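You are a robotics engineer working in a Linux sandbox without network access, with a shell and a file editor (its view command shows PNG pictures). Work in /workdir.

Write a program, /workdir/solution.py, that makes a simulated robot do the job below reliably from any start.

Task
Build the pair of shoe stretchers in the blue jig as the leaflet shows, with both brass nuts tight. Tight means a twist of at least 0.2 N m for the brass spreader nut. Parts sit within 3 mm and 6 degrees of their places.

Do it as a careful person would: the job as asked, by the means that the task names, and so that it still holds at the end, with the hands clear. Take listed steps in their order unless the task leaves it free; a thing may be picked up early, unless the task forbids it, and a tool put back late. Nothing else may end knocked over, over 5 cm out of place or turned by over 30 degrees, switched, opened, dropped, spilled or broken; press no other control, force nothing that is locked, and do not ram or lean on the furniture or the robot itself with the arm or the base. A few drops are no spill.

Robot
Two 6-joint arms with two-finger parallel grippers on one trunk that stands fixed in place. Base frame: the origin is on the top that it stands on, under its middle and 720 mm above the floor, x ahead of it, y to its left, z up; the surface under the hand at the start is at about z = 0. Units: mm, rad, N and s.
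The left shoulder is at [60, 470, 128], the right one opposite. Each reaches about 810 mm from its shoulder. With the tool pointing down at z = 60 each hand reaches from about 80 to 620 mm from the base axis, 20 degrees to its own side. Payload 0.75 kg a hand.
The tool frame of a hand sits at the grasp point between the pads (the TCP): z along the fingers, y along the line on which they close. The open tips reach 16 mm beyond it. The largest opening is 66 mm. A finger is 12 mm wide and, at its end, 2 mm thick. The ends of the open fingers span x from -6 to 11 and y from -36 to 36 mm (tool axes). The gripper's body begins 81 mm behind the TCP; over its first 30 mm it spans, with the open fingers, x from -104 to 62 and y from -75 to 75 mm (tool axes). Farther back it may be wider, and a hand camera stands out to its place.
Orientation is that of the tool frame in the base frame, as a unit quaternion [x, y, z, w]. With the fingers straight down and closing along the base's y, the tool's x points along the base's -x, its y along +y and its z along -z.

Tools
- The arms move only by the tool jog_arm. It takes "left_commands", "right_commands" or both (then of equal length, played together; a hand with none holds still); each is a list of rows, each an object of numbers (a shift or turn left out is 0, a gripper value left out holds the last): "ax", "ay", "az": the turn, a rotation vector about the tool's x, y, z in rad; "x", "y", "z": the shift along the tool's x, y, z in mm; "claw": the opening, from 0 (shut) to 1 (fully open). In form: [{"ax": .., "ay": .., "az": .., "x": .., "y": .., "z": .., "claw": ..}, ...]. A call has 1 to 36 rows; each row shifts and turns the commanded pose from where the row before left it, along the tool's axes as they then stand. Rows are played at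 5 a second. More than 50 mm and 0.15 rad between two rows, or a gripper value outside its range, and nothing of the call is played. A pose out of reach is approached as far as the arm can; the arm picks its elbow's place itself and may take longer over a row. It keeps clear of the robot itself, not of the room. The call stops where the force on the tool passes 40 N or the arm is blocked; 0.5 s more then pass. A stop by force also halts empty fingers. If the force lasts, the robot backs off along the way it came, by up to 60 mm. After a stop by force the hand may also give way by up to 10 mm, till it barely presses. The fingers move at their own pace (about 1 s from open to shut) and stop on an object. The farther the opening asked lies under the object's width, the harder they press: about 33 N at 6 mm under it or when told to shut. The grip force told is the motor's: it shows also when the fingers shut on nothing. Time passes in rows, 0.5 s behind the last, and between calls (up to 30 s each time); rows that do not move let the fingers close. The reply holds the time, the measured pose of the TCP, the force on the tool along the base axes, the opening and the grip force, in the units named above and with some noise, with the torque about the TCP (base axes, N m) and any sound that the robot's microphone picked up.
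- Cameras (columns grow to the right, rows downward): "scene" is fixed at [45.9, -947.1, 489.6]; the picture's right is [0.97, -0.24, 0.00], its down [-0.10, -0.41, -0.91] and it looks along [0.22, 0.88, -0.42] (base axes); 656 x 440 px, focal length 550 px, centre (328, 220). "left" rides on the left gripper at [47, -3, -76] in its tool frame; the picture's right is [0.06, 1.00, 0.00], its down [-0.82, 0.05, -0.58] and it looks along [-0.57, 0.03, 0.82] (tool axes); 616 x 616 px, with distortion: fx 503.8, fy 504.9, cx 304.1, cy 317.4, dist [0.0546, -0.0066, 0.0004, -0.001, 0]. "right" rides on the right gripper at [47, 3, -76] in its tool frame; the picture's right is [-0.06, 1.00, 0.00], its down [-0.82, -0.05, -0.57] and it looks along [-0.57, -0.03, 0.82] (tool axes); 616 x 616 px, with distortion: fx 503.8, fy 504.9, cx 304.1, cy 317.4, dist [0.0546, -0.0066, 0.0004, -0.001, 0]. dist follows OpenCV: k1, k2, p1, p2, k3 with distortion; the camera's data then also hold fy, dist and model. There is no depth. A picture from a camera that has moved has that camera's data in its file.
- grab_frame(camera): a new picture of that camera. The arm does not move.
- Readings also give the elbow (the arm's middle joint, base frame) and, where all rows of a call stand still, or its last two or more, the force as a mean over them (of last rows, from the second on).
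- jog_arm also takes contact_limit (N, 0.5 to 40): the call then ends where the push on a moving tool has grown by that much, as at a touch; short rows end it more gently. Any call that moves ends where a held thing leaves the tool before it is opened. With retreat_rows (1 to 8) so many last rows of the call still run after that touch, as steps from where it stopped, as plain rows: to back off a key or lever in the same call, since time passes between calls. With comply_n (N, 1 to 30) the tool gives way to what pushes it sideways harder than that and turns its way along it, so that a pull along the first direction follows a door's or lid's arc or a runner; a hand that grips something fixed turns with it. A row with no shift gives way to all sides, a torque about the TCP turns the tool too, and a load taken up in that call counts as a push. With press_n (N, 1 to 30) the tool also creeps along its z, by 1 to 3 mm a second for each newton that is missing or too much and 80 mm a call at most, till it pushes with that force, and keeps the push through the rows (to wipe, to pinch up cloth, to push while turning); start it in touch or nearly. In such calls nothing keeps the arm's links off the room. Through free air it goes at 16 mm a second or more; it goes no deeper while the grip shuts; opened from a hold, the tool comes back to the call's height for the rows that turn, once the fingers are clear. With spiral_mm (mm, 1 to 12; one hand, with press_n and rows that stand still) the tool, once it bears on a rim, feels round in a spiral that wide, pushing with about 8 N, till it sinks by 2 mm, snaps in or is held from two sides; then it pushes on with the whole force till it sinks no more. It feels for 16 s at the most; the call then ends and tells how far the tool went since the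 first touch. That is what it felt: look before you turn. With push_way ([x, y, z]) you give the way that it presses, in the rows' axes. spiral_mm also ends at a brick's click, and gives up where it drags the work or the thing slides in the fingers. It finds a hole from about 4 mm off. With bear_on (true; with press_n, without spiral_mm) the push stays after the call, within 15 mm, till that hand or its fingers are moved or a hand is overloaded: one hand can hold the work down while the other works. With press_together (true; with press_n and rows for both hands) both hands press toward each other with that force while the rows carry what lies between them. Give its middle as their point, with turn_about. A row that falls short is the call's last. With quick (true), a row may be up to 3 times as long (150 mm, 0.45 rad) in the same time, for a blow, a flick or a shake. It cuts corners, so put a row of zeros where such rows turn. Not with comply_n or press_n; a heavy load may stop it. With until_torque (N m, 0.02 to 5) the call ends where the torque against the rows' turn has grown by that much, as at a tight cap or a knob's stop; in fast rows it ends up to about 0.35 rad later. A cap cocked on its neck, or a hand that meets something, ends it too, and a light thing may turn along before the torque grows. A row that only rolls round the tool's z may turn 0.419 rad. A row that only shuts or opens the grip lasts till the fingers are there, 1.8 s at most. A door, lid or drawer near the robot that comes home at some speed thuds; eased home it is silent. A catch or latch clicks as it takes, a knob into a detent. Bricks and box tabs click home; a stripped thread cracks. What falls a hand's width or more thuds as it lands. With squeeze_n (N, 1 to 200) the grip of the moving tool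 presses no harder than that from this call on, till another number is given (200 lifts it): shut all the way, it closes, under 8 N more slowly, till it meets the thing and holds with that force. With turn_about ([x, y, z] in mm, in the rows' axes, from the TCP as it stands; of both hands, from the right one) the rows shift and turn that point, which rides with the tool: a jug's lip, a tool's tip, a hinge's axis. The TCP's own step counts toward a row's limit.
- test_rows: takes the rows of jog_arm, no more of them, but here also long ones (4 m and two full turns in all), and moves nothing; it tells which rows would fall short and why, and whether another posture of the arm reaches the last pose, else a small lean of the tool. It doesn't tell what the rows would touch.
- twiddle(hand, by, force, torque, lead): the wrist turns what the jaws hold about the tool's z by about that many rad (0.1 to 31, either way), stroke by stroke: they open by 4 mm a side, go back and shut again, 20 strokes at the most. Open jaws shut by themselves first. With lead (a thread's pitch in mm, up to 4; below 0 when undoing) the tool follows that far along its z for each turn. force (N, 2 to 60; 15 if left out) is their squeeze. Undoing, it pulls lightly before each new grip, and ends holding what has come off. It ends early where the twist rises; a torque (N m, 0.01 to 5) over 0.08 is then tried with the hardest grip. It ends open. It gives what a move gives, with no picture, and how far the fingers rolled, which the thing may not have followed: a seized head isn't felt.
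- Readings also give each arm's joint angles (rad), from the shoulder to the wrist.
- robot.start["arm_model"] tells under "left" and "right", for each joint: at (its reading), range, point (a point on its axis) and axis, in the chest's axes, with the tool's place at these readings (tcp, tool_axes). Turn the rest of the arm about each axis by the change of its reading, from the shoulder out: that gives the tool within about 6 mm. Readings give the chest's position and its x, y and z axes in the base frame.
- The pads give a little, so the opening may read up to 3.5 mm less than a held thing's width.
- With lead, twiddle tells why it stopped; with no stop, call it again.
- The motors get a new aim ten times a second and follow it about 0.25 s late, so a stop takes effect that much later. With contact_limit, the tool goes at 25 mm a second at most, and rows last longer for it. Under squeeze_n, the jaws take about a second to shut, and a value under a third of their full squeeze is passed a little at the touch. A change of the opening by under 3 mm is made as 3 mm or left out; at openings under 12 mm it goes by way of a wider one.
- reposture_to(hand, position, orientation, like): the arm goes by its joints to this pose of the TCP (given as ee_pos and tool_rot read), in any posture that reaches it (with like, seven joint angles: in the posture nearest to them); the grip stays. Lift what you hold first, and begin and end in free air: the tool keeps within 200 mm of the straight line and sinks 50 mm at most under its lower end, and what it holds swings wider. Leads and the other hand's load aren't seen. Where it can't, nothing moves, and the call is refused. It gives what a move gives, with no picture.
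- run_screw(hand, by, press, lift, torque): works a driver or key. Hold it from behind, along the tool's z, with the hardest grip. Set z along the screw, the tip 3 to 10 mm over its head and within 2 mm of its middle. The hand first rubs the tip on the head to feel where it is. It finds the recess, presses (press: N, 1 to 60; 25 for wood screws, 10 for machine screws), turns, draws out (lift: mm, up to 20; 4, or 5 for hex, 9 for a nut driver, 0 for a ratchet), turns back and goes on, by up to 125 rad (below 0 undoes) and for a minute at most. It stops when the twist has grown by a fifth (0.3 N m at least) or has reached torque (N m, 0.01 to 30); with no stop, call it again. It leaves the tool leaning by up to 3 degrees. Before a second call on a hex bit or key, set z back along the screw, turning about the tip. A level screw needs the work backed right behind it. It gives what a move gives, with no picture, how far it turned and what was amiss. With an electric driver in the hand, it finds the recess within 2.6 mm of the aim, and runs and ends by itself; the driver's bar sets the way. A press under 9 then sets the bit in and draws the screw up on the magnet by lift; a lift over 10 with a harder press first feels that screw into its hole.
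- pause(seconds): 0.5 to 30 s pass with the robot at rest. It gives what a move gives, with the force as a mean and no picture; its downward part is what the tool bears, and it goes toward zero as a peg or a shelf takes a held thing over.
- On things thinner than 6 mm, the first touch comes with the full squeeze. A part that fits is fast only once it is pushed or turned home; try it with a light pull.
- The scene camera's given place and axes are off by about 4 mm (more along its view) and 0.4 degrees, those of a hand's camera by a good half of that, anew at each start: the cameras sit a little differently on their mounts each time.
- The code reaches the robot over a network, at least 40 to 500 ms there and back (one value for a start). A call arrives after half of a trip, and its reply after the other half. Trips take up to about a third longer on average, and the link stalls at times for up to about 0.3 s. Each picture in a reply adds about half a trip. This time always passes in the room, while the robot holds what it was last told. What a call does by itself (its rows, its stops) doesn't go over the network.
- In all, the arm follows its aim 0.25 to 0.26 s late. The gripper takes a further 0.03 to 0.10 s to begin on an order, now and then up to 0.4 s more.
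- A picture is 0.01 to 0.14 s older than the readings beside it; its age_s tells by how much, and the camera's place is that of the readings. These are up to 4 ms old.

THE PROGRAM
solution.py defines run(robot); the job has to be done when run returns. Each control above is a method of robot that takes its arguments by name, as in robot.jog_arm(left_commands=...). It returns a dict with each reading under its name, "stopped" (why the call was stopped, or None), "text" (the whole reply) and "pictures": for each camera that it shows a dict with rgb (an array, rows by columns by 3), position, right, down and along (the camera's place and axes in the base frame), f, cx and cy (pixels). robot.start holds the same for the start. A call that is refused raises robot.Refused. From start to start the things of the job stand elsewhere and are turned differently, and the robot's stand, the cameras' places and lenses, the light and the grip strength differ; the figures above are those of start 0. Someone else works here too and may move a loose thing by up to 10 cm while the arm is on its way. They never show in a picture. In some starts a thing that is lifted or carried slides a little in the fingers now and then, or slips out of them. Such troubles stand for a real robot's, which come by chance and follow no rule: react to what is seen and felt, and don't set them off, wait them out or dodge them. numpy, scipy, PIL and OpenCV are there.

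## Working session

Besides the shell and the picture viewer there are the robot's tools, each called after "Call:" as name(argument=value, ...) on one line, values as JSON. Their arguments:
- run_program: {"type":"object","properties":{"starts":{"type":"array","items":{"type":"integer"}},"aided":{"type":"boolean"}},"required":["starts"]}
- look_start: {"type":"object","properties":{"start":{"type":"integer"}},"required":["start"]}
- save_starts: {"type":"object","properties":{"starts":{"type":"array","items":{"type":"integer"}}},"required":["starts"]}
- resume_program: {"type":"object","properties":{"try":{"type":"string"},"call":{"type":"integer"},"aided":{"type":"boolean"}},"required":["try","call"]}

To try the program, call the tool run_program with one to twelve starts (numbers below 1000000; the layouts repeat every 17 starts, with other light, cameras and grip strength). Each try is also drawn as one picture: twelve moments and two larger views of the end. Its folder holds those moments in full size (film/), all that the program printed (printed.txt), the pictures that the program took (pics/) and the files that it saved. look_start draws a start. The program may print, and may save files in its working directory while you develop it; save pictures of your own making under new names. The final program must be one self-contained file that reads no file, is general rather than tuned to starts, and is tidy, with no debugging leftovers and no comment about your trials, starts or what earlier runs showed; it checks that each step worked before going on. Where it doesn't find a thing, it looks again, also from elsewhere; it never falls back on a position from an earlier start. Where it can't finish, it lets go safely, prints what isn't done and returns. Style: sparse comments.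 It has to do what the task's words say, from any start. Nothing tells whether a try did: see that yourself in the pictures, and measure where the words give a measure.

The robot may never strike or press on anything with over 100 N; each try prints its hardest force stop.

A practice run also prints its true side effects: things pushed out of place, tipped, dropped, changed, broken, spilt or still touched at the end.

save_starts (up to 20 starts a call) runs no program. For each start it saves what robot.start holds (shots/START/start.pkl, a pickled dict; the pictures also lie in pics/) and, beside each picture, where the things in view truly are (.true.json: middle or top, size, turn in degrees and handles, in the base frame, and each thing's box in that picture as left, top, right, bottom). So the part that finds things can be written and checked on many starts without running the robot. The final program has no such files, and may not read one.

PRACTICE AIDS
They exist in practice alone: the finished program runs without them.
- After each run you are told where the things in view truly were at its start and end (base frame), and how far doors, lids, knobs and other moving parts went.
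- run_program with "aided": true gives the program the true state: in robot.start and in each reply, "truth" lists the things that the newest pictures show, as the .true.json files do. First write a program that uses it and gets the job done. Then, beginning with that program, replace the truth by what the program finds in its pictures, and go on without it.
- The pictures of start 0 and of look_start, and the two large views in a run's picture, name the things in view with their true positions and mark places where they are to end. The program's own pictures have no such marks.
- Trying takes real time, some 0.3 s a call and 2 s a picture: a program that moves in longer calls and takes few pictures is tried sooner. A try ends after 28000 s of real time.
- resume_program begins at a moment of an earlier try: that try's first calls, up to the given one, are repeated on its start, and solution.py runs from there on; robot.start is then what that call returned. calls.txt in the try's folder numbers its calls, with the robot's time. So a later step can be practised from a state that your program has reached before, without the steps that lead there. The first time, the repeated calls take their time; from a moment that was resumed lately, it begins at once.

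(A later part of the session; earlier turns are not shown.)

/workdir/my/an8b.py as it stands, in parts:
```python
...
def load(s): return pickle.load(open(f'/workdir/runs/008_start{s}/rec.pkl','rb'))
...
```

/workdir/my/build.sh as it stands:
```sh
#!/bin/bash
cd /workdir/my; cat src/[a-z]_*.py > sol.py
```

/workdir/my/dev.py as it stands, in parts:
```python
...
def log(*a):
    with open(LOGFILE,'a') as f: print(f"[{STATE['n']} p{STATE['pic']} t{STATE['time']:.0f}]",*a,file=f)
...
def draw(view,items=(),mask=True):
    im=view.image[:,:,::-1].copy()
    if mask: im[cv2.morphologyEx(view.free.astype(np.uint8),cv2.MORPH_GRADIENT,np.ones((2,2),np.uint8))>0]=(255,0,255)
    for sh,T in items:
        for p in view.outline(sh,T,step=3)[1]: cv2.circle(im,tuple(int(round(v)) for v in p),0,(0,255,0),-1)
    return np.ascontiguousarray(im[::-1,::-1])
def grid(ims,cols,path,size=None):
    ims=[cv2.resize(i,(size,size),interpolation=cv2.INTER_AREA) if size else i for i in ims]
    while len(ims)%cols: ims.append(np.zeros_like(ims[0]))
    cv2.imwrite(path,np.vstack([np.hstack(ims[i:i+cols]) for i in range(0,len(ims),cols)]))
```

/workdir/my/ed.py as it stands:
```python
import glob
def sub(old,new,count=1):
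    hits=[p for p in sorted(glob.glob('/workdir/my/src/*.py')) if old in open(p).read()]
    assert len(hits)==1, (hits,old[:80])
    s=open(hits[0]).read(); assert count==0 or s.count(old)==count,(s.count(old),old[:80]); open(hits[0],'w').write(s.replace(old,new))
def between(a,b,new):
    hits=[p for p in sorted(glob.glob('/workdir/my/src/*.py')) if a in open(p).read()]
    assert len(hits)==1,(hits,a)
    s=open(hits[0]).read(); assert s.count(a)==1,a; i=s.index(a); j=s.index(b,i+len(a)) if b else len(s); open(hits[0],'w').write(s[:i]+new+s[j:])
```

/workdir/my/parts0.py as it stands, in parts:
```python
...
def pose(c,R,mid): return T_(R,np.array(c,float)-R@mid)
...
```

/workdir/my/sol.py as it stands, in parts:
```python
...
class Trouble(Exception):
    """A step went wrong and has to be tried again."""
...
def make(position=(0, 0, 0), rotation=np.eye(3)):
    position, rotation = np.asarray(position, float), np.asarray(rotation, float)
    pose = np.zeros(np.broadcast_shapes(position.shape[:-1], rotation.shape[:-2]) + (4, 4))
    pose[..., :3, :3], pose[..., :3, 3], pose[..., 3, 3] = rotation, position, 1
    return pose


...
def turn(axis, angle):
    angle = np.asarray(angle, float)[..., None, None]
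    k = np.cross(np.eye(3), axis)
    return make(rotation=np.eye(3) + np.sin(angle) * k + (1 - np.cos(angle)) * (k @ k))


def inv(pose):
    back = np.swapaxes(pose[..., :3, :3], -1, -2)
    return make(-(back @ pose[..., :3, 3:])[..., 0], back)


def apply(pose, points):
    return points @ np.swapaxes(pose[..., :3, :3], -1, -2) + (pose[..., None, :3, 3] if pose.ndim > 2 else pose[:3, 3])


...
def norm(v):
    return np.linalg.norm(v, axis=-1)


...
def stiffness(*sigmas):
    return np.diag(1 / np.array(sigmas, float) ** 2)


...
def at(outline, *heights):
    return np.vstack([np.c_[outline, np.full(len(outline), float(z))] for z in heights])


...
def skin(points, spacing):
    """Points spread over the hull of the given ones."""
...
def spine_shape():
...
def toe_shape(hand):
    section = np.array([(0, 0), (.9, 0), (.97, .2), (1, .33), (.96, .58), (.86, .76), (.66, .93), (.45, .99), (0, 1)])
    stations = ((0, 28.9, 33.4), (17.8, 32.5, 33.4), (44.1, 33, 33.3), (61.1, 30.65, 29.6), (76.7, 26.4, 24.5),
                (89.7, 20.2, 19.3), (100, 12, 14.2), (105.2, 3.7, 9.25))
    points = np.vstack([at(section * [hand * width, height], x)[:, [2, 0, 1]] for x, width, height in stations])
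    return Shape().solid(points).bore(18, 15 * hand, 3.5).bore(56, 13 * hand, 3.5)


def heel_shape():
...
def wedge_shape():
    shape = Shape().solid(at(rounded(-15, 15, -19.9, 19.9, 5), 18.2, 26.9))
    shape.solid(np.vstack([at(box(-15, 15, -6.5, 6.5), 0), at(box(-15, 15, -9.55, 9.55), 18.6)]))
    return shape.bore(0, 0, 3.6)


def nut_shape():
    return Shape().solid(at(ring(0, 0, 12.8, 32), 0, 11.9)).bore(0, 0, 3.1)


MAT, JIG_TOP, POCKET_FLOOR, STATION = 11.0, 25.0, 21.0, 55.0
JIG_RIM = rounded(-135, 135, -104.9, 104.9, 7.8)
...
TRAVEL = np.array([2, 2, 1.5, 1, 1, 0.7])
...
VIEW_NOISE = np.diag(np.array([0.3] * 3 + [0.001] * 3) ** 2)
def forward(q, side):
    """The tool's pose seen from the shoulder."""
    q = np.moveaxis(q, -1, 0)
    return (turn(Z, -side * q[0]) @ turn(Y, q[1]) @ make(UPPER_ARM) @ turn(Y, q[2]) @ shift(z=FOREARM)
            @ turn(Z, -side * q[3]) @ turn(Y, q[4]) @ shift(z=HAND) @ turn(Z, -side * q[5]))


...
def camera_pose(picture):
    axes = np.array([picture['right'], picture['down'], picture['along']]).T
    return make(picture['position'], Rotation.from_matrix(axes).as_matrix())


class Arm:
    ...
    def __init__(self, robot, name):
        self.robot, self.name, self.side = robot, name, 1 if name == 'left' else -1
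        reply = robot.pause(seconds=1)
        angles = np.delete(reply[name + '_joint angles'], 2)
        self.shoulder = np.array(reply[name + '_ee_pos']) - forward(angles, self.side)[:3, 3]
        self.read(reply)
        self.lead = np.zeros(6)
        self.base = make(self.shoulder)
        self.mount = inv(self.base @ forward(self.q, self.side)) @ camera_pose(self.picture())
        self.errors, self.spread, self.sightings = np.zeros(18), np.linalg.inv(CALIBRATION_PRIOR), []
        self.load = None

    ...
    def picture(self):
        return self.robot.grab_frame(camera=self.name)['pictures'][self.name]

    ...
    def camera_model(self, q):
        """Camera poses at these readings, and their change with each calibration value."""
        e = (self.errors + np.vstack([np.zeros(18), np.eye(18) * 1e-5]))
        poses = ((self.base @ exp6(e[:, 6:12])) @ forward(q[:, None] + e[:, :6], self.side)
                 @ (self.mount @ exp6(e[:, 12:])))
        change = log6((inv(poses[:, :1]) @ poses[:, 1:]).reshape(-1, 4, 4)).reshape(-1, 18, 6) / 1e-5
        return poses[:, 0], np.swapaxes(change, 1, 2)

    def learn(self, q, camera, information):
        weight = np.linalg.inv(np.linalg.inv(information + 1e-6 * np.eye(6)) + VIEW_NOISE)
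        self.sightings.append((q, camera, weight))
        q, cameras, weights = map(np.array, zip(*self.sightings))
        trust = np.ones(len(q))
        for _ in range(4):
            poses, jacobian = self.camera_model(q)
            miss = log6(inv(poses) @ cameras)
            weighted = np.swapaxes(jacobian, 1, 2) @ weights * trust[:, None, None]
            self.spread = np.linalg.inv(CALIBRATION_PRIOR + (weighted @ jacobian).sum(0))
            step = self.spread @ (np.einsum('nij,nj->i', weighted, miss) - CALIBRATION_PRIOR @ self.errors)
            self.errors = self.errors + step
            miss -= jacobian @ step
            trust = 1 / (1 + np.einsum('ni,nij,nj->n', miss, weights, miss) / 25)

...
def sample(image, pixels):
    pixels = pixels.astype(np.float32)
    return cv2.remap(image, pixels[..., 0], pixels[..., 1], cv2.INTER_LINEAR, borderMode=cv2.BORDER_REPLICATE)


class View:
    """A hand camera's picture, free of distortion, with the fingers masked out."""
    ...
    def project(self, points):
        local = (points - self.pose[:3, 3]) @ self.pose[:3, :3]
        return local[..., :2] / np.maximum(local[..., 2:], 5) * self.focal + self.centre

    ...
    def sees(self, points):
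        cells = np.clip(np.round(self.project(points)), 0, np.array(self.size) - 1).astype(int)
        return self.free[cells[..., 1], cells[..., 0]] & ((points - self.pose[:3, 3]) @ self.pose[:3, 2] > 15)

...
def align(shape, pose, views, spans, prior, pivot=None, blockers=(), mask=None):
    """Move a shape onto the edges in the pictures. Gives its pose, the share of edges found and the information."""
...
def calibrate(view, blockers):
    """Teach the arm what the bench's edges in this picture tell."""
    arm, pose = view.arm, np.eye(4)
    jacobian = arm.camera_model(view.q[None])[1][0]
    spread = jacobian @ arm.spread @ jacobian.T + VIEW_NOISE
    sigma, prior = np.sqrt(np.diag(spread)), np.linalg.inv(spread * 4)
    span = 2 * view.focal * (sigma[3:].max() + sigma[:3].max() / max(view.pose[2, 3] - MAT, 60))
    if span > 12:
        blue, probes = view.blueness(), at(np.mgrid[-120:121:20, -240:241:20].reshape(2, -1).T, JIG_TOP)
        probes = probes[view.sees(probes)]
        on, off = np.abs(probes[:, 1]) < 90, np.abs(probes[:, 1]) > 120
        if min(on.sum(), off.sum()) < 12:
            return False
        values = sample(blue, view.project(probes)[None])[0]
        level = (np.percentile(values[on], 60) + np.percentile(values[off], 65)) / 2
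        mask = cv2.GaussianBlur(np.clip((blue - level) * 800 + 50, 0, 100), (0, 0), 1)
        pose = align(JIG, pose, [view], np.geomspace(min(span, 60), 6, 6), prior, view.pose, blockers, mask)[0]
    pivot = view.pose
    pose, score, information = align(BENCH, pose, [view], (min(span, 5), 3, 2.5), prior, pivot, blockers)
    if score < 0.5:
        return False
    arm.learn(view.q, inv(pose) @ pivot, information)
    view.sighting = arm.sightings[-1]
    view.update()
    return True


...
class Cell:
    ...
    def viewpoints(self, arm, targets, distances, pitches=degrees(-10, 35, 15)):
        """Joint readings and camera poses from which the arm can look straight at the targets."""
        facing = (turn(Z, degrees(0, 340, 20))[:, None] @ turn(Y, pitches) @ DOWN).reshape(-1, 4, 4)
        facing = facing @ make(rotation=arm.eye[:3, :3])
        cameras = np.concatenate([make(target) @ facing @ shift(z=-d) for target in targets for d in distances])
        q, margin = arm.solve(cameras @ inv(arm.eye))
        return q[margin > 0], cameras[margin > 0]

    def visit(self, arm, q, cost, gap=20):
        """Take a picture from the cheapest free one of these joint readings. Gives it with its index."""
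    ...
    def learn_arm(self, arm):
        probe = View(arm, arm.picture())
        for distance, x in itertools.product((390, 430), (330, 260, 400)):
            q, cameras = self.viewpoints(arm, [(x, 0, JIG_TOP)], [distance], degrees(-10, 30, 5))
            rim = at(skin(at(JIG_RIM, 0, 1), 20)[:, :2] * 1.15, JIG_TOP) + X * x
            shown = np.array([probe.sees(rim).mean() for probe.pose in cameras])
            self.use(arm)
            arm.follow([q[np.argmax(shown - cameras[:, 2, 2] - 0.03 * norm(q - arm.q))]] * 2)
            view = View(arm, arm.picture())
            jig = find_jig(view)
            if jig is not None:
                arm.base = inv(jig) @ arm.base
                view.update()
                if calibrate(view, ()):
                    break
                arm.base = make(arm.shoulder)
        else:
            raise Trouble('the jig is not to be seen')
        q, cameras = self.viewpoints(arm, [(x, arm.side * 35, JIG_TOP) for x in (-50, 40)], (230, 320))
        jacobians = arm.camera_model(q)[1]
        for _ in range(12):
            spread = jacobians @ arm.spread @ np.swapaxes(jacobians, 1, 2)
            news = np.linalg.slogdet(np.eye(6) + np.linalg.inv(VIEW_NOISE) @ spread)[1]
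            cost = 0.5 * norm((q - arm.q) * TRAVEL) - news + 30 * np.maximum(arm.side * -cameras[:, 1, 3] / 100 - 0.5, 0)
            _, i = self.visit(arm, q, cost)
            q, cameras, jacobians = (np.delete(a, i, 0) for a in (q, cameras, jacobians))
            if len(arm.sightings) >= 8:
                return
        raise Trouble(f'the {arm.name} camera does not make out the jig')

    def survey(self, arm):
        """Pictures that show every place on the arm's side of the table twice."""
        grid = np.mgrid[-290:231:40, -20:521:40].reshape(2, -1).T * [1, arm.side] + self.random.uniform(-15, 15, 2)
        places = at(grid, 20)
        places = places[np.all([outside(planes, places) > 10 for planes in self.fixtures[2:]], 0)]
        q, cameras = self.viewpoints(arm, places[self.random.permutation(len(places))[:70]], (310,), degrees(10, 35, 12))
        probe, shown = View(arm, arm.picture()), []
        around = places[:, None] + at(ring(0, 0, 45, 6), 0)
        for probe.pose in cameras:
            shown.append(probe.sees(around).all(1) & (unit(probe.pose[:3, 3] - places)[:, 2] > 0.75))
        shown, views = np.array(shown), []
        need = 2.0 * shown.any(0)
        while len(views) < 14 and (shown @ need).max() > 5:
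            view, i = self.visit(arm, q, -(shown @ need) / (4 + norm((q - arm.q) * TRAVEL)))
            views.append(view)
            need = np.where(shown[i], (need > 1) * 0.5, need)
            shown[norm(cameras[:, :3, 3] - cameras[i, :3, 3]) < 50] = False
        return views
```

View /workdir/my/a.png

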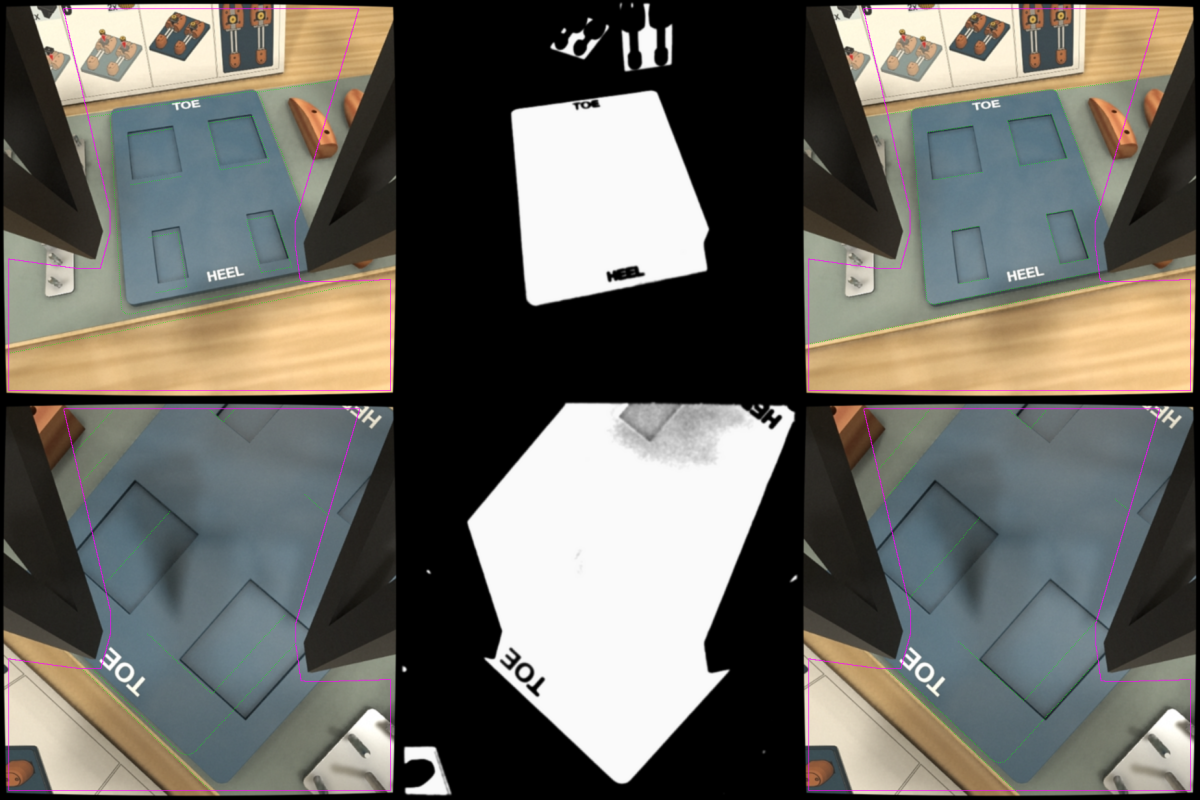

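```bash
cd /workdir/my; python - <<'EOF'
from ed import *
sub("""        self.mount = inv(self.base @ forward(self.q, self.side)) @ camera_pose(self.picture())
""","""        self.first = self.picture()
        self.mount = inv(self.base @ forward(self.q, self.side)) @ camera_pose(self.first)
""")
sub("        probe = View(arm, arm.picture())\n","        probe = View(arm, arm.first)\n")
sub("probe, shown = View(arm, arm.picture()), []","probe, shown = View(arm, arm.first), []")
sub("""    jacobian = arm.camera_model(view.q[None])[1][0]
    spread = jacobian @ arm.spread @ jacobian.T + VIEW_NOISE
    sigma, prior = np.sqrt(np.diag(spread)), np.linalg.inv(spread * 4)
    span = 2 * view.focal * (sigma[3:].max() + sigma[:3].max() / max(view.pose[2, 3] - MAT, 60))
""","""    (spread,), (span,) = arm.doubt(*arm.camera_model(view.q[None]))
    prior = np.linalg.inv(spread * 4)
""")
sub("    if score < 0.5:\n        return False\n    arm.learn","    if score < (0.75 if span > 8 else 0.55):\n        return False\n    arm.learn")
sub("    def learn(self, q, camera","""    def doubt(self, cameras, jacobians):
        \"\"\"The covariance of these camera poses, and how many pixels the bench may seem out of place from them.\"\"\"
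        spread = jacobians @ self.spread @ np.swapaxes(jacobians, 1, 2) + VIEW_NOISE
        sigma = np.sqrt(np.diagonal(spread, axis1=1, axis2=2))
        angle = sigma[:, 3:5].max(1) + sigma[:, :3].max(1) / np.maximum(cameras[:, 2, 3] - MAT, 60)
        return spread, 2 * self.first['f'] * angle

    def learn(self, q, camera""")
between("        q, cameras = self.viewpoints(arm, [(x, arm.side * 35","    def survey",'''        q, cameras = self.viewpoints(arm, [(x, arm.side * 25, JIG_TOP) for x in (-50, 40)], (230, 280, 340))
        jacobians, rim = arm.camera_model(q)[1], skin(at(JIG_RIM, JIG_TOP - 1, JIG_TOP), 20)
        rim = rim[(np.abs(rim[:, :2]) > JIG_RIM.max(0) - 10).any(1)]
        shown = np.array([probe.sees(rim).mean() for probe.pose in cameras])
        fixed = 20 * np.maximum(0.4 - shown, 0) + 0.3 * np.maximum(-arm.side * cameras[:, 1, 3] - 50, 0)
        for _ in range(16):
            spread, span = arm.doubt(cameras, jacobians)
            news = np.linalg.slogdet(np.linalg.inv(VIEW_NOISE) @ spread)[1]
            risk = np.maximum(span - 45 * shown, 0) * (span > 10)
            fixed[self.visit(arm, q, fixed + 0.5 * risk + 0.5 * norm((q - arm.q) * TRAVEL) - news)[1]] = np.inf
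            if len(arm.sightings) >= 9:
                return
        raise Trouble(f'the {arm.name} camera does not make out the jig')

''')
EOF
./build.sh; cat > t2.py <<'EOF'
from dev import *
from sol import *
ims=[]
for s,idx in ((0,(3,17)),(6,(2,20)),(9,(4,16)),(13,(3,18))):
    cell,views=pickle.load(open(f'/workdir/runs/011_start{s}/cell.pkl','rb'))
    for arm in cell.arms:
        mats=[];tabs=[]
        for v in views:
            if v.arm is not arm: continue
            g=np.mgrid[-280:230:15,-500:500:15].reshape(2,-1).T
            m=(abs(g[:,0])<140)&(abs(g[:,1])<410)&(abs(g[:,1])>115); t=(abs(g[:,0])>160)|(abs(g[:,1])>430)
            for k,z,o in((m,11,mats),(t,0,tabs)):
                P=at(g[k],z); P=P[v.sees(P)]
                if len(P): o.append(sample(v.image,v.project(P)[None])[0])
        f=lambda c:(lambda l:np.c_[l[:,0]-l[:,1],l[:,2]-l[:,1]])(np.log(c+4.))
        print(s,arm.name,np.median(np.vstack(mats),0),np.median(f(np.vstack(mats)),0),np.median(np.vstack(tabs),0),np.median(f(np.vstack(tabs)),0),[int(np.median(m)) for m in mats])
        arm.ref=np.median(f(np.vstack(mats)),0)
    for i in idx:
        v=views[i]; l=np.log(v.image+4.); r=l[...,0]-l[...,1]-v.arm.ref[0]; b=l[...,2]-l[...,1]-v.arm.ref[1]
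        ims.append(draw(v)); ims.append(np.clip(np.dstack([255-v.image.max(2)*1.5,(-b-r*0.8)*300,(r+0.45*b)*600]),0,255).astype(np.uint8)[::-1,::-1])
grid(ims,4,'a.png',330)
EOF
python t2.py
```

```text
0 left [144. 162. 157.] [-0.12 -0.02] [220. 197. 155.] [ 0.1  -0.24] [152, 156, 158, 160, 162, 170, 153, 143, 159, 155, 147, 157, 158]
0 right [140. 149. 142.] [-0.11 -0.01] [217. 198. 158.] [ 0.09 -0.22] [120, 130, 147, 158, 130, 144, 152, 160, 155, 146, 145, 135, 167, 150]
6 left [108. 122. 120.] [-0.12 -0.02] [171. 154. 120.] [ 0.11 -0.24] [109, 134, 117, 97, 124, 113, 112, 114, 118, 109, 107, 119, 132, 116]
6 right [118.  135.  133.5] [-0.18  0.02] [185. 177. 146.] [ 0.04 -0.19] [109, 133, 127, 143, 119, 118, 127, 125, 133, 137, 132, 140, 115]
9 left [112. 127. 130.] [-0.12  0.02] [179. 161. 130.] [ 0.11 -0.2 ] [126, 123, 112, 113, 127, 117, 118, 102, 123, 123, 132, 97, 133]
9 right [127. 131. 127.] [-0.06 -0.02] [199. 169. 133.] [ 0.16 -0.24] [110, 152, 134, 138, 141, 105, 132, 159, 124, 123, 138, 116, 143, 134]
13 left [107. 117. 107.] [-0.09 -0.08] [168. 146. 105.] [ 0.14 -0.31] [108, 109, 117, 123, 100, 97, 113, 114, 106, 101, 101, 125, 119]
13 right [125. 126. 110.] [-0.05 -0.1 ] [190. 161. 114.] [ 0.17 -0.33] [112, 120, 134, 134, 144, 100, 124, 115, 112, 134, 109, 113, 138, 126]
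```

View /workdir/my/a.png

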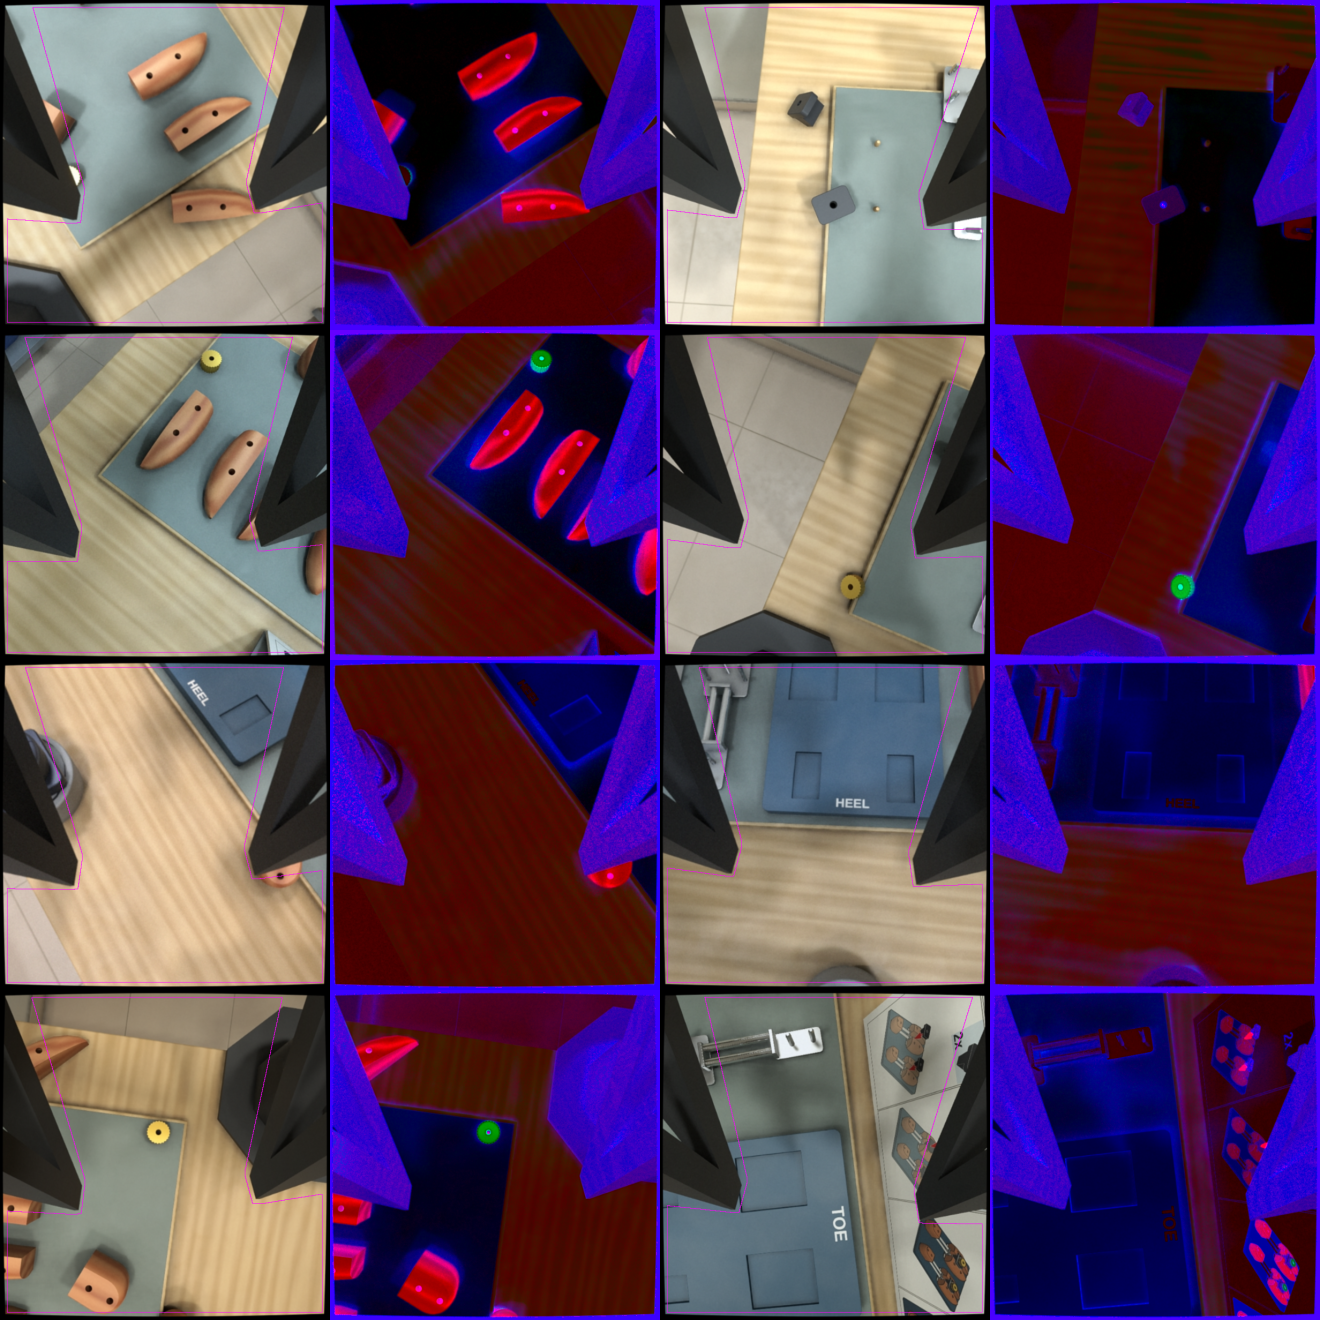

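```bash
cd /workdir/my; cat > truth.py <<'EOF'
import json,glob,numpy as np
def truth(s):
    out={}
    for f in glob.glob(f'/workdir/shots/{s%17}/pics/*.true.json'):
        for t in json.load(open(f))['things']:
            out[t['name'],*t['centre']]=t
    return [(t['name'],np.array(t['centre'])-[348,0,0],t['yaw'],t['tilt']) for t in out.values()]
EOF
cat > t3.py <<'EOF'
from dev import *
from sol import *
from truth import truth
SH={'stretcher spine':[spine_shape()],'cedar toe half':[toe_shape(1),toe_shape(-1)],'cedar heel block':[heel_shape()],'spreader wedge':[wedge_shape()],'brass spreader nut':[nut_shape()]}
P={}
for s in (0,5,6,7,9,10,13,15):
    cell,views=pickle.load(open(f'/workdir/runs/011_start{s}/cell.pkl','rb'))
    f=lambda c:(lambda l:np.c_[l[:,0]-l[:,1],l[:,2]-l[:,1],l[:,1]])(np.log(c+4.))
    g=np.mgrid[-280:200:15,-500:500:15].reshape(2,-1).T
    m=(abs(g[:,0])<140)&(abs(g[:,1])<410)&(abs(g[:,1])>115); t=((abs(g[:,0])>160)&(g[:,0]<170)|(abs(g[:,1])>430))&((g[:,0]>-150)|(abs(abs(g[:,1])-220)<120)); j=(abs(g[:,0])<125)&(abs(g[:,1])<95)
    def get(v,Q):
        Q=Q[v.sees(Q)]; return f(sample(cv2.GaussianBlur(v.image,(0,0),1),v.project(Q)[None])[0]) if len(Q) else np.zeros((0,3))
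    for arm in cell.arms:
        arm.ref=np.median(np.vstack([get(v,at(g[m],11)) for v in views if v.arm is arm]),0)
    for v in views:
        for k,Q in(('mat',at(g[m],11)),('table',at(g[t],0)),('jig',at(g[j],25))): P.setdefault(k,[]).append(get(v,Q)-v.arm.ref)
    for name,c,yaw,tilt in truth(s):
        if name not in SH or tilt>3: continue
        V=[v for v in views if v.sees(c[None])[0]]
        r=[(align(sh,make(c)@turn(Z,np.radians(yaw+90))@make(-sh.middle),V,(6,4,3),stiffness(3,3,3,.05,.05,.05)),sh) for sh in SH[name]]
        (T,sc,_),sh=max(r,key=lambda a:a[0][1])
        print(name.split()[-1][:3],round(sc,2),end='; ')
        for v in V:
            im=np.zeros((616,616),np.uint8)
            for co in sh.corners: cv2.fillConvexPoly(im,cv2.convexHull(v.project(apply(T,co)).astype(np.int32)),1)
            k=(cv2.erode(im,np.ones((5,5)))>0)&v.free
            P.setdefault(name,[]).append(f(cv2.GaussianBlur(v.image,(0,0),1)[k][::7])-v.arm.ref)
    print()
ims=[]
for k,v in P.items():
    v=np.vstack(v); print(k,len(v),'r',np.percentile(v[:,0],[3,20,50,80,97]),'b',np.percentile(v[:,1],[3,20,50,80,97]),'L',np.percentile(v[:,2],[3,20,50,80,97]))
    h=np.histogram2d(-v[:,1],v[:,0],bins=(240,240),range=((-.5,1.1),(-.5,1.1)))[0]; im=cv2.cvtColor((255*(h/h.max())**.35).astype(np.uint8),cv2.COLOR_GRAY2BGR)
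    for i in range(0,240,15): im[i,::3]=im[::3,i]=(0,0,255) if i==75 else (90,60,0)
    cv2.putText(im,k[-10:],(100,15),0,.5,(0,255,0)); ims.append(im)
grid(ims,4,'a.png')
EOF
python t3.py
```

```text
spi 0.71; hal 0.88; hal 0.9; blo 0.91; spi 0.72; hal 0.92; hal 0.92; blo 0.88; wed 0.89; nut 0.94; 
spi 0.72; hal 0.79; hal 0.9; blo 0.8; spi 0.71; hal 0.88; blo 0.85; nut 0.93; 
spi 0.7; hal 0.88; hal 0.97; blo 0.92; wed 0.81; spi 0.76; hal 0.95; hal 0.85; blo 0.9; wed 0.79; nut 0.94; 
spi 0.68; hal 0.88; hal 0.95; blo 0.88; spi 0.7; hal 0.94; hal 0.93; nut 0.9; nut 0.94; 
spi 0.72; hal 0.94; hal 0.9; blo 0.85; wed 0.78; spi 0.74; hal 0.93; wed 0.84; 
spi 0.69; hal 0.95; hal 0.92; blo 0.87; spi 0.72; hal 0.97; hal 0.96; blo 0.89; wed 0.84; nut 0.9; nut 0.85; 
spi 0.76; hal 0.89; hal 0.94; wed 0.85; hal 0.87; hal 0.87; blo 0.91; wed 0.8; nut 0.86; nut 0.87; 
spi 0.74; hal 0.81; blo 0.88; wed 0.86; spi 0.71; hal 0.88; hal 0.92; blo 0.84; nut 0.83; 
mat 29360 r [-0.02 -0.01  0.    0.05  0.48] b [-0.32 -0.01  0.    0.01  0.04] L [-0.69 -0.18  0.    0.12  0.37]
table 15293 r [0.14 0.2  0.22 0.24 0.4 ] b [-0.31 -0.26 -0.23 -0.2  -0.17] L [-0.35  0.06  0.22  0.33  0.43]
jig 9808 r [-0.21 -0.17 -0.14 -0.11 -0.08] b [0.14 0.16 0.18 0.2  0.22] L [-0.48 -0.22 -0.11 -0.01  0.07]
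stretcher spine 139550 r [0.02 0.05 0.07 0.09 0.12] b [-0.04 -0.01  0.02  0.05  0.09] L [-0.39 -0.03  0.25  0.47  0.71]
cedar toe half 131134 r [0.34 0.4  0.45 0.51 0.58] b [-0.38 -0.34 -0.31 -0.26 -0.21] L [-1.06 -0.52 -0.16  0.06  0.24]
cedar heel block 65639 r [0.3  0.38 0.43 0.5  0.58] b [-0.38 -0.34 -0.27 -0.22 -0.2 ] L [-0.94 -0.44 -0.04  0.16  0.29]
spreader wedge 19079 r [0.01 0.05 0.06 0.06 0.09] b [-0.02  0.05  0.06  0.07  0.08] L [-1.58 -0.78 -0.56 -0.39 -0.28]
brass spreader nut 8029 r [0.02 0.09 0.16 0.24 0.33] b [-0.88 -0.72 -0.52 -0.24  0.03] L [-0.77  0.02  0.39  0.54  0.65]
```

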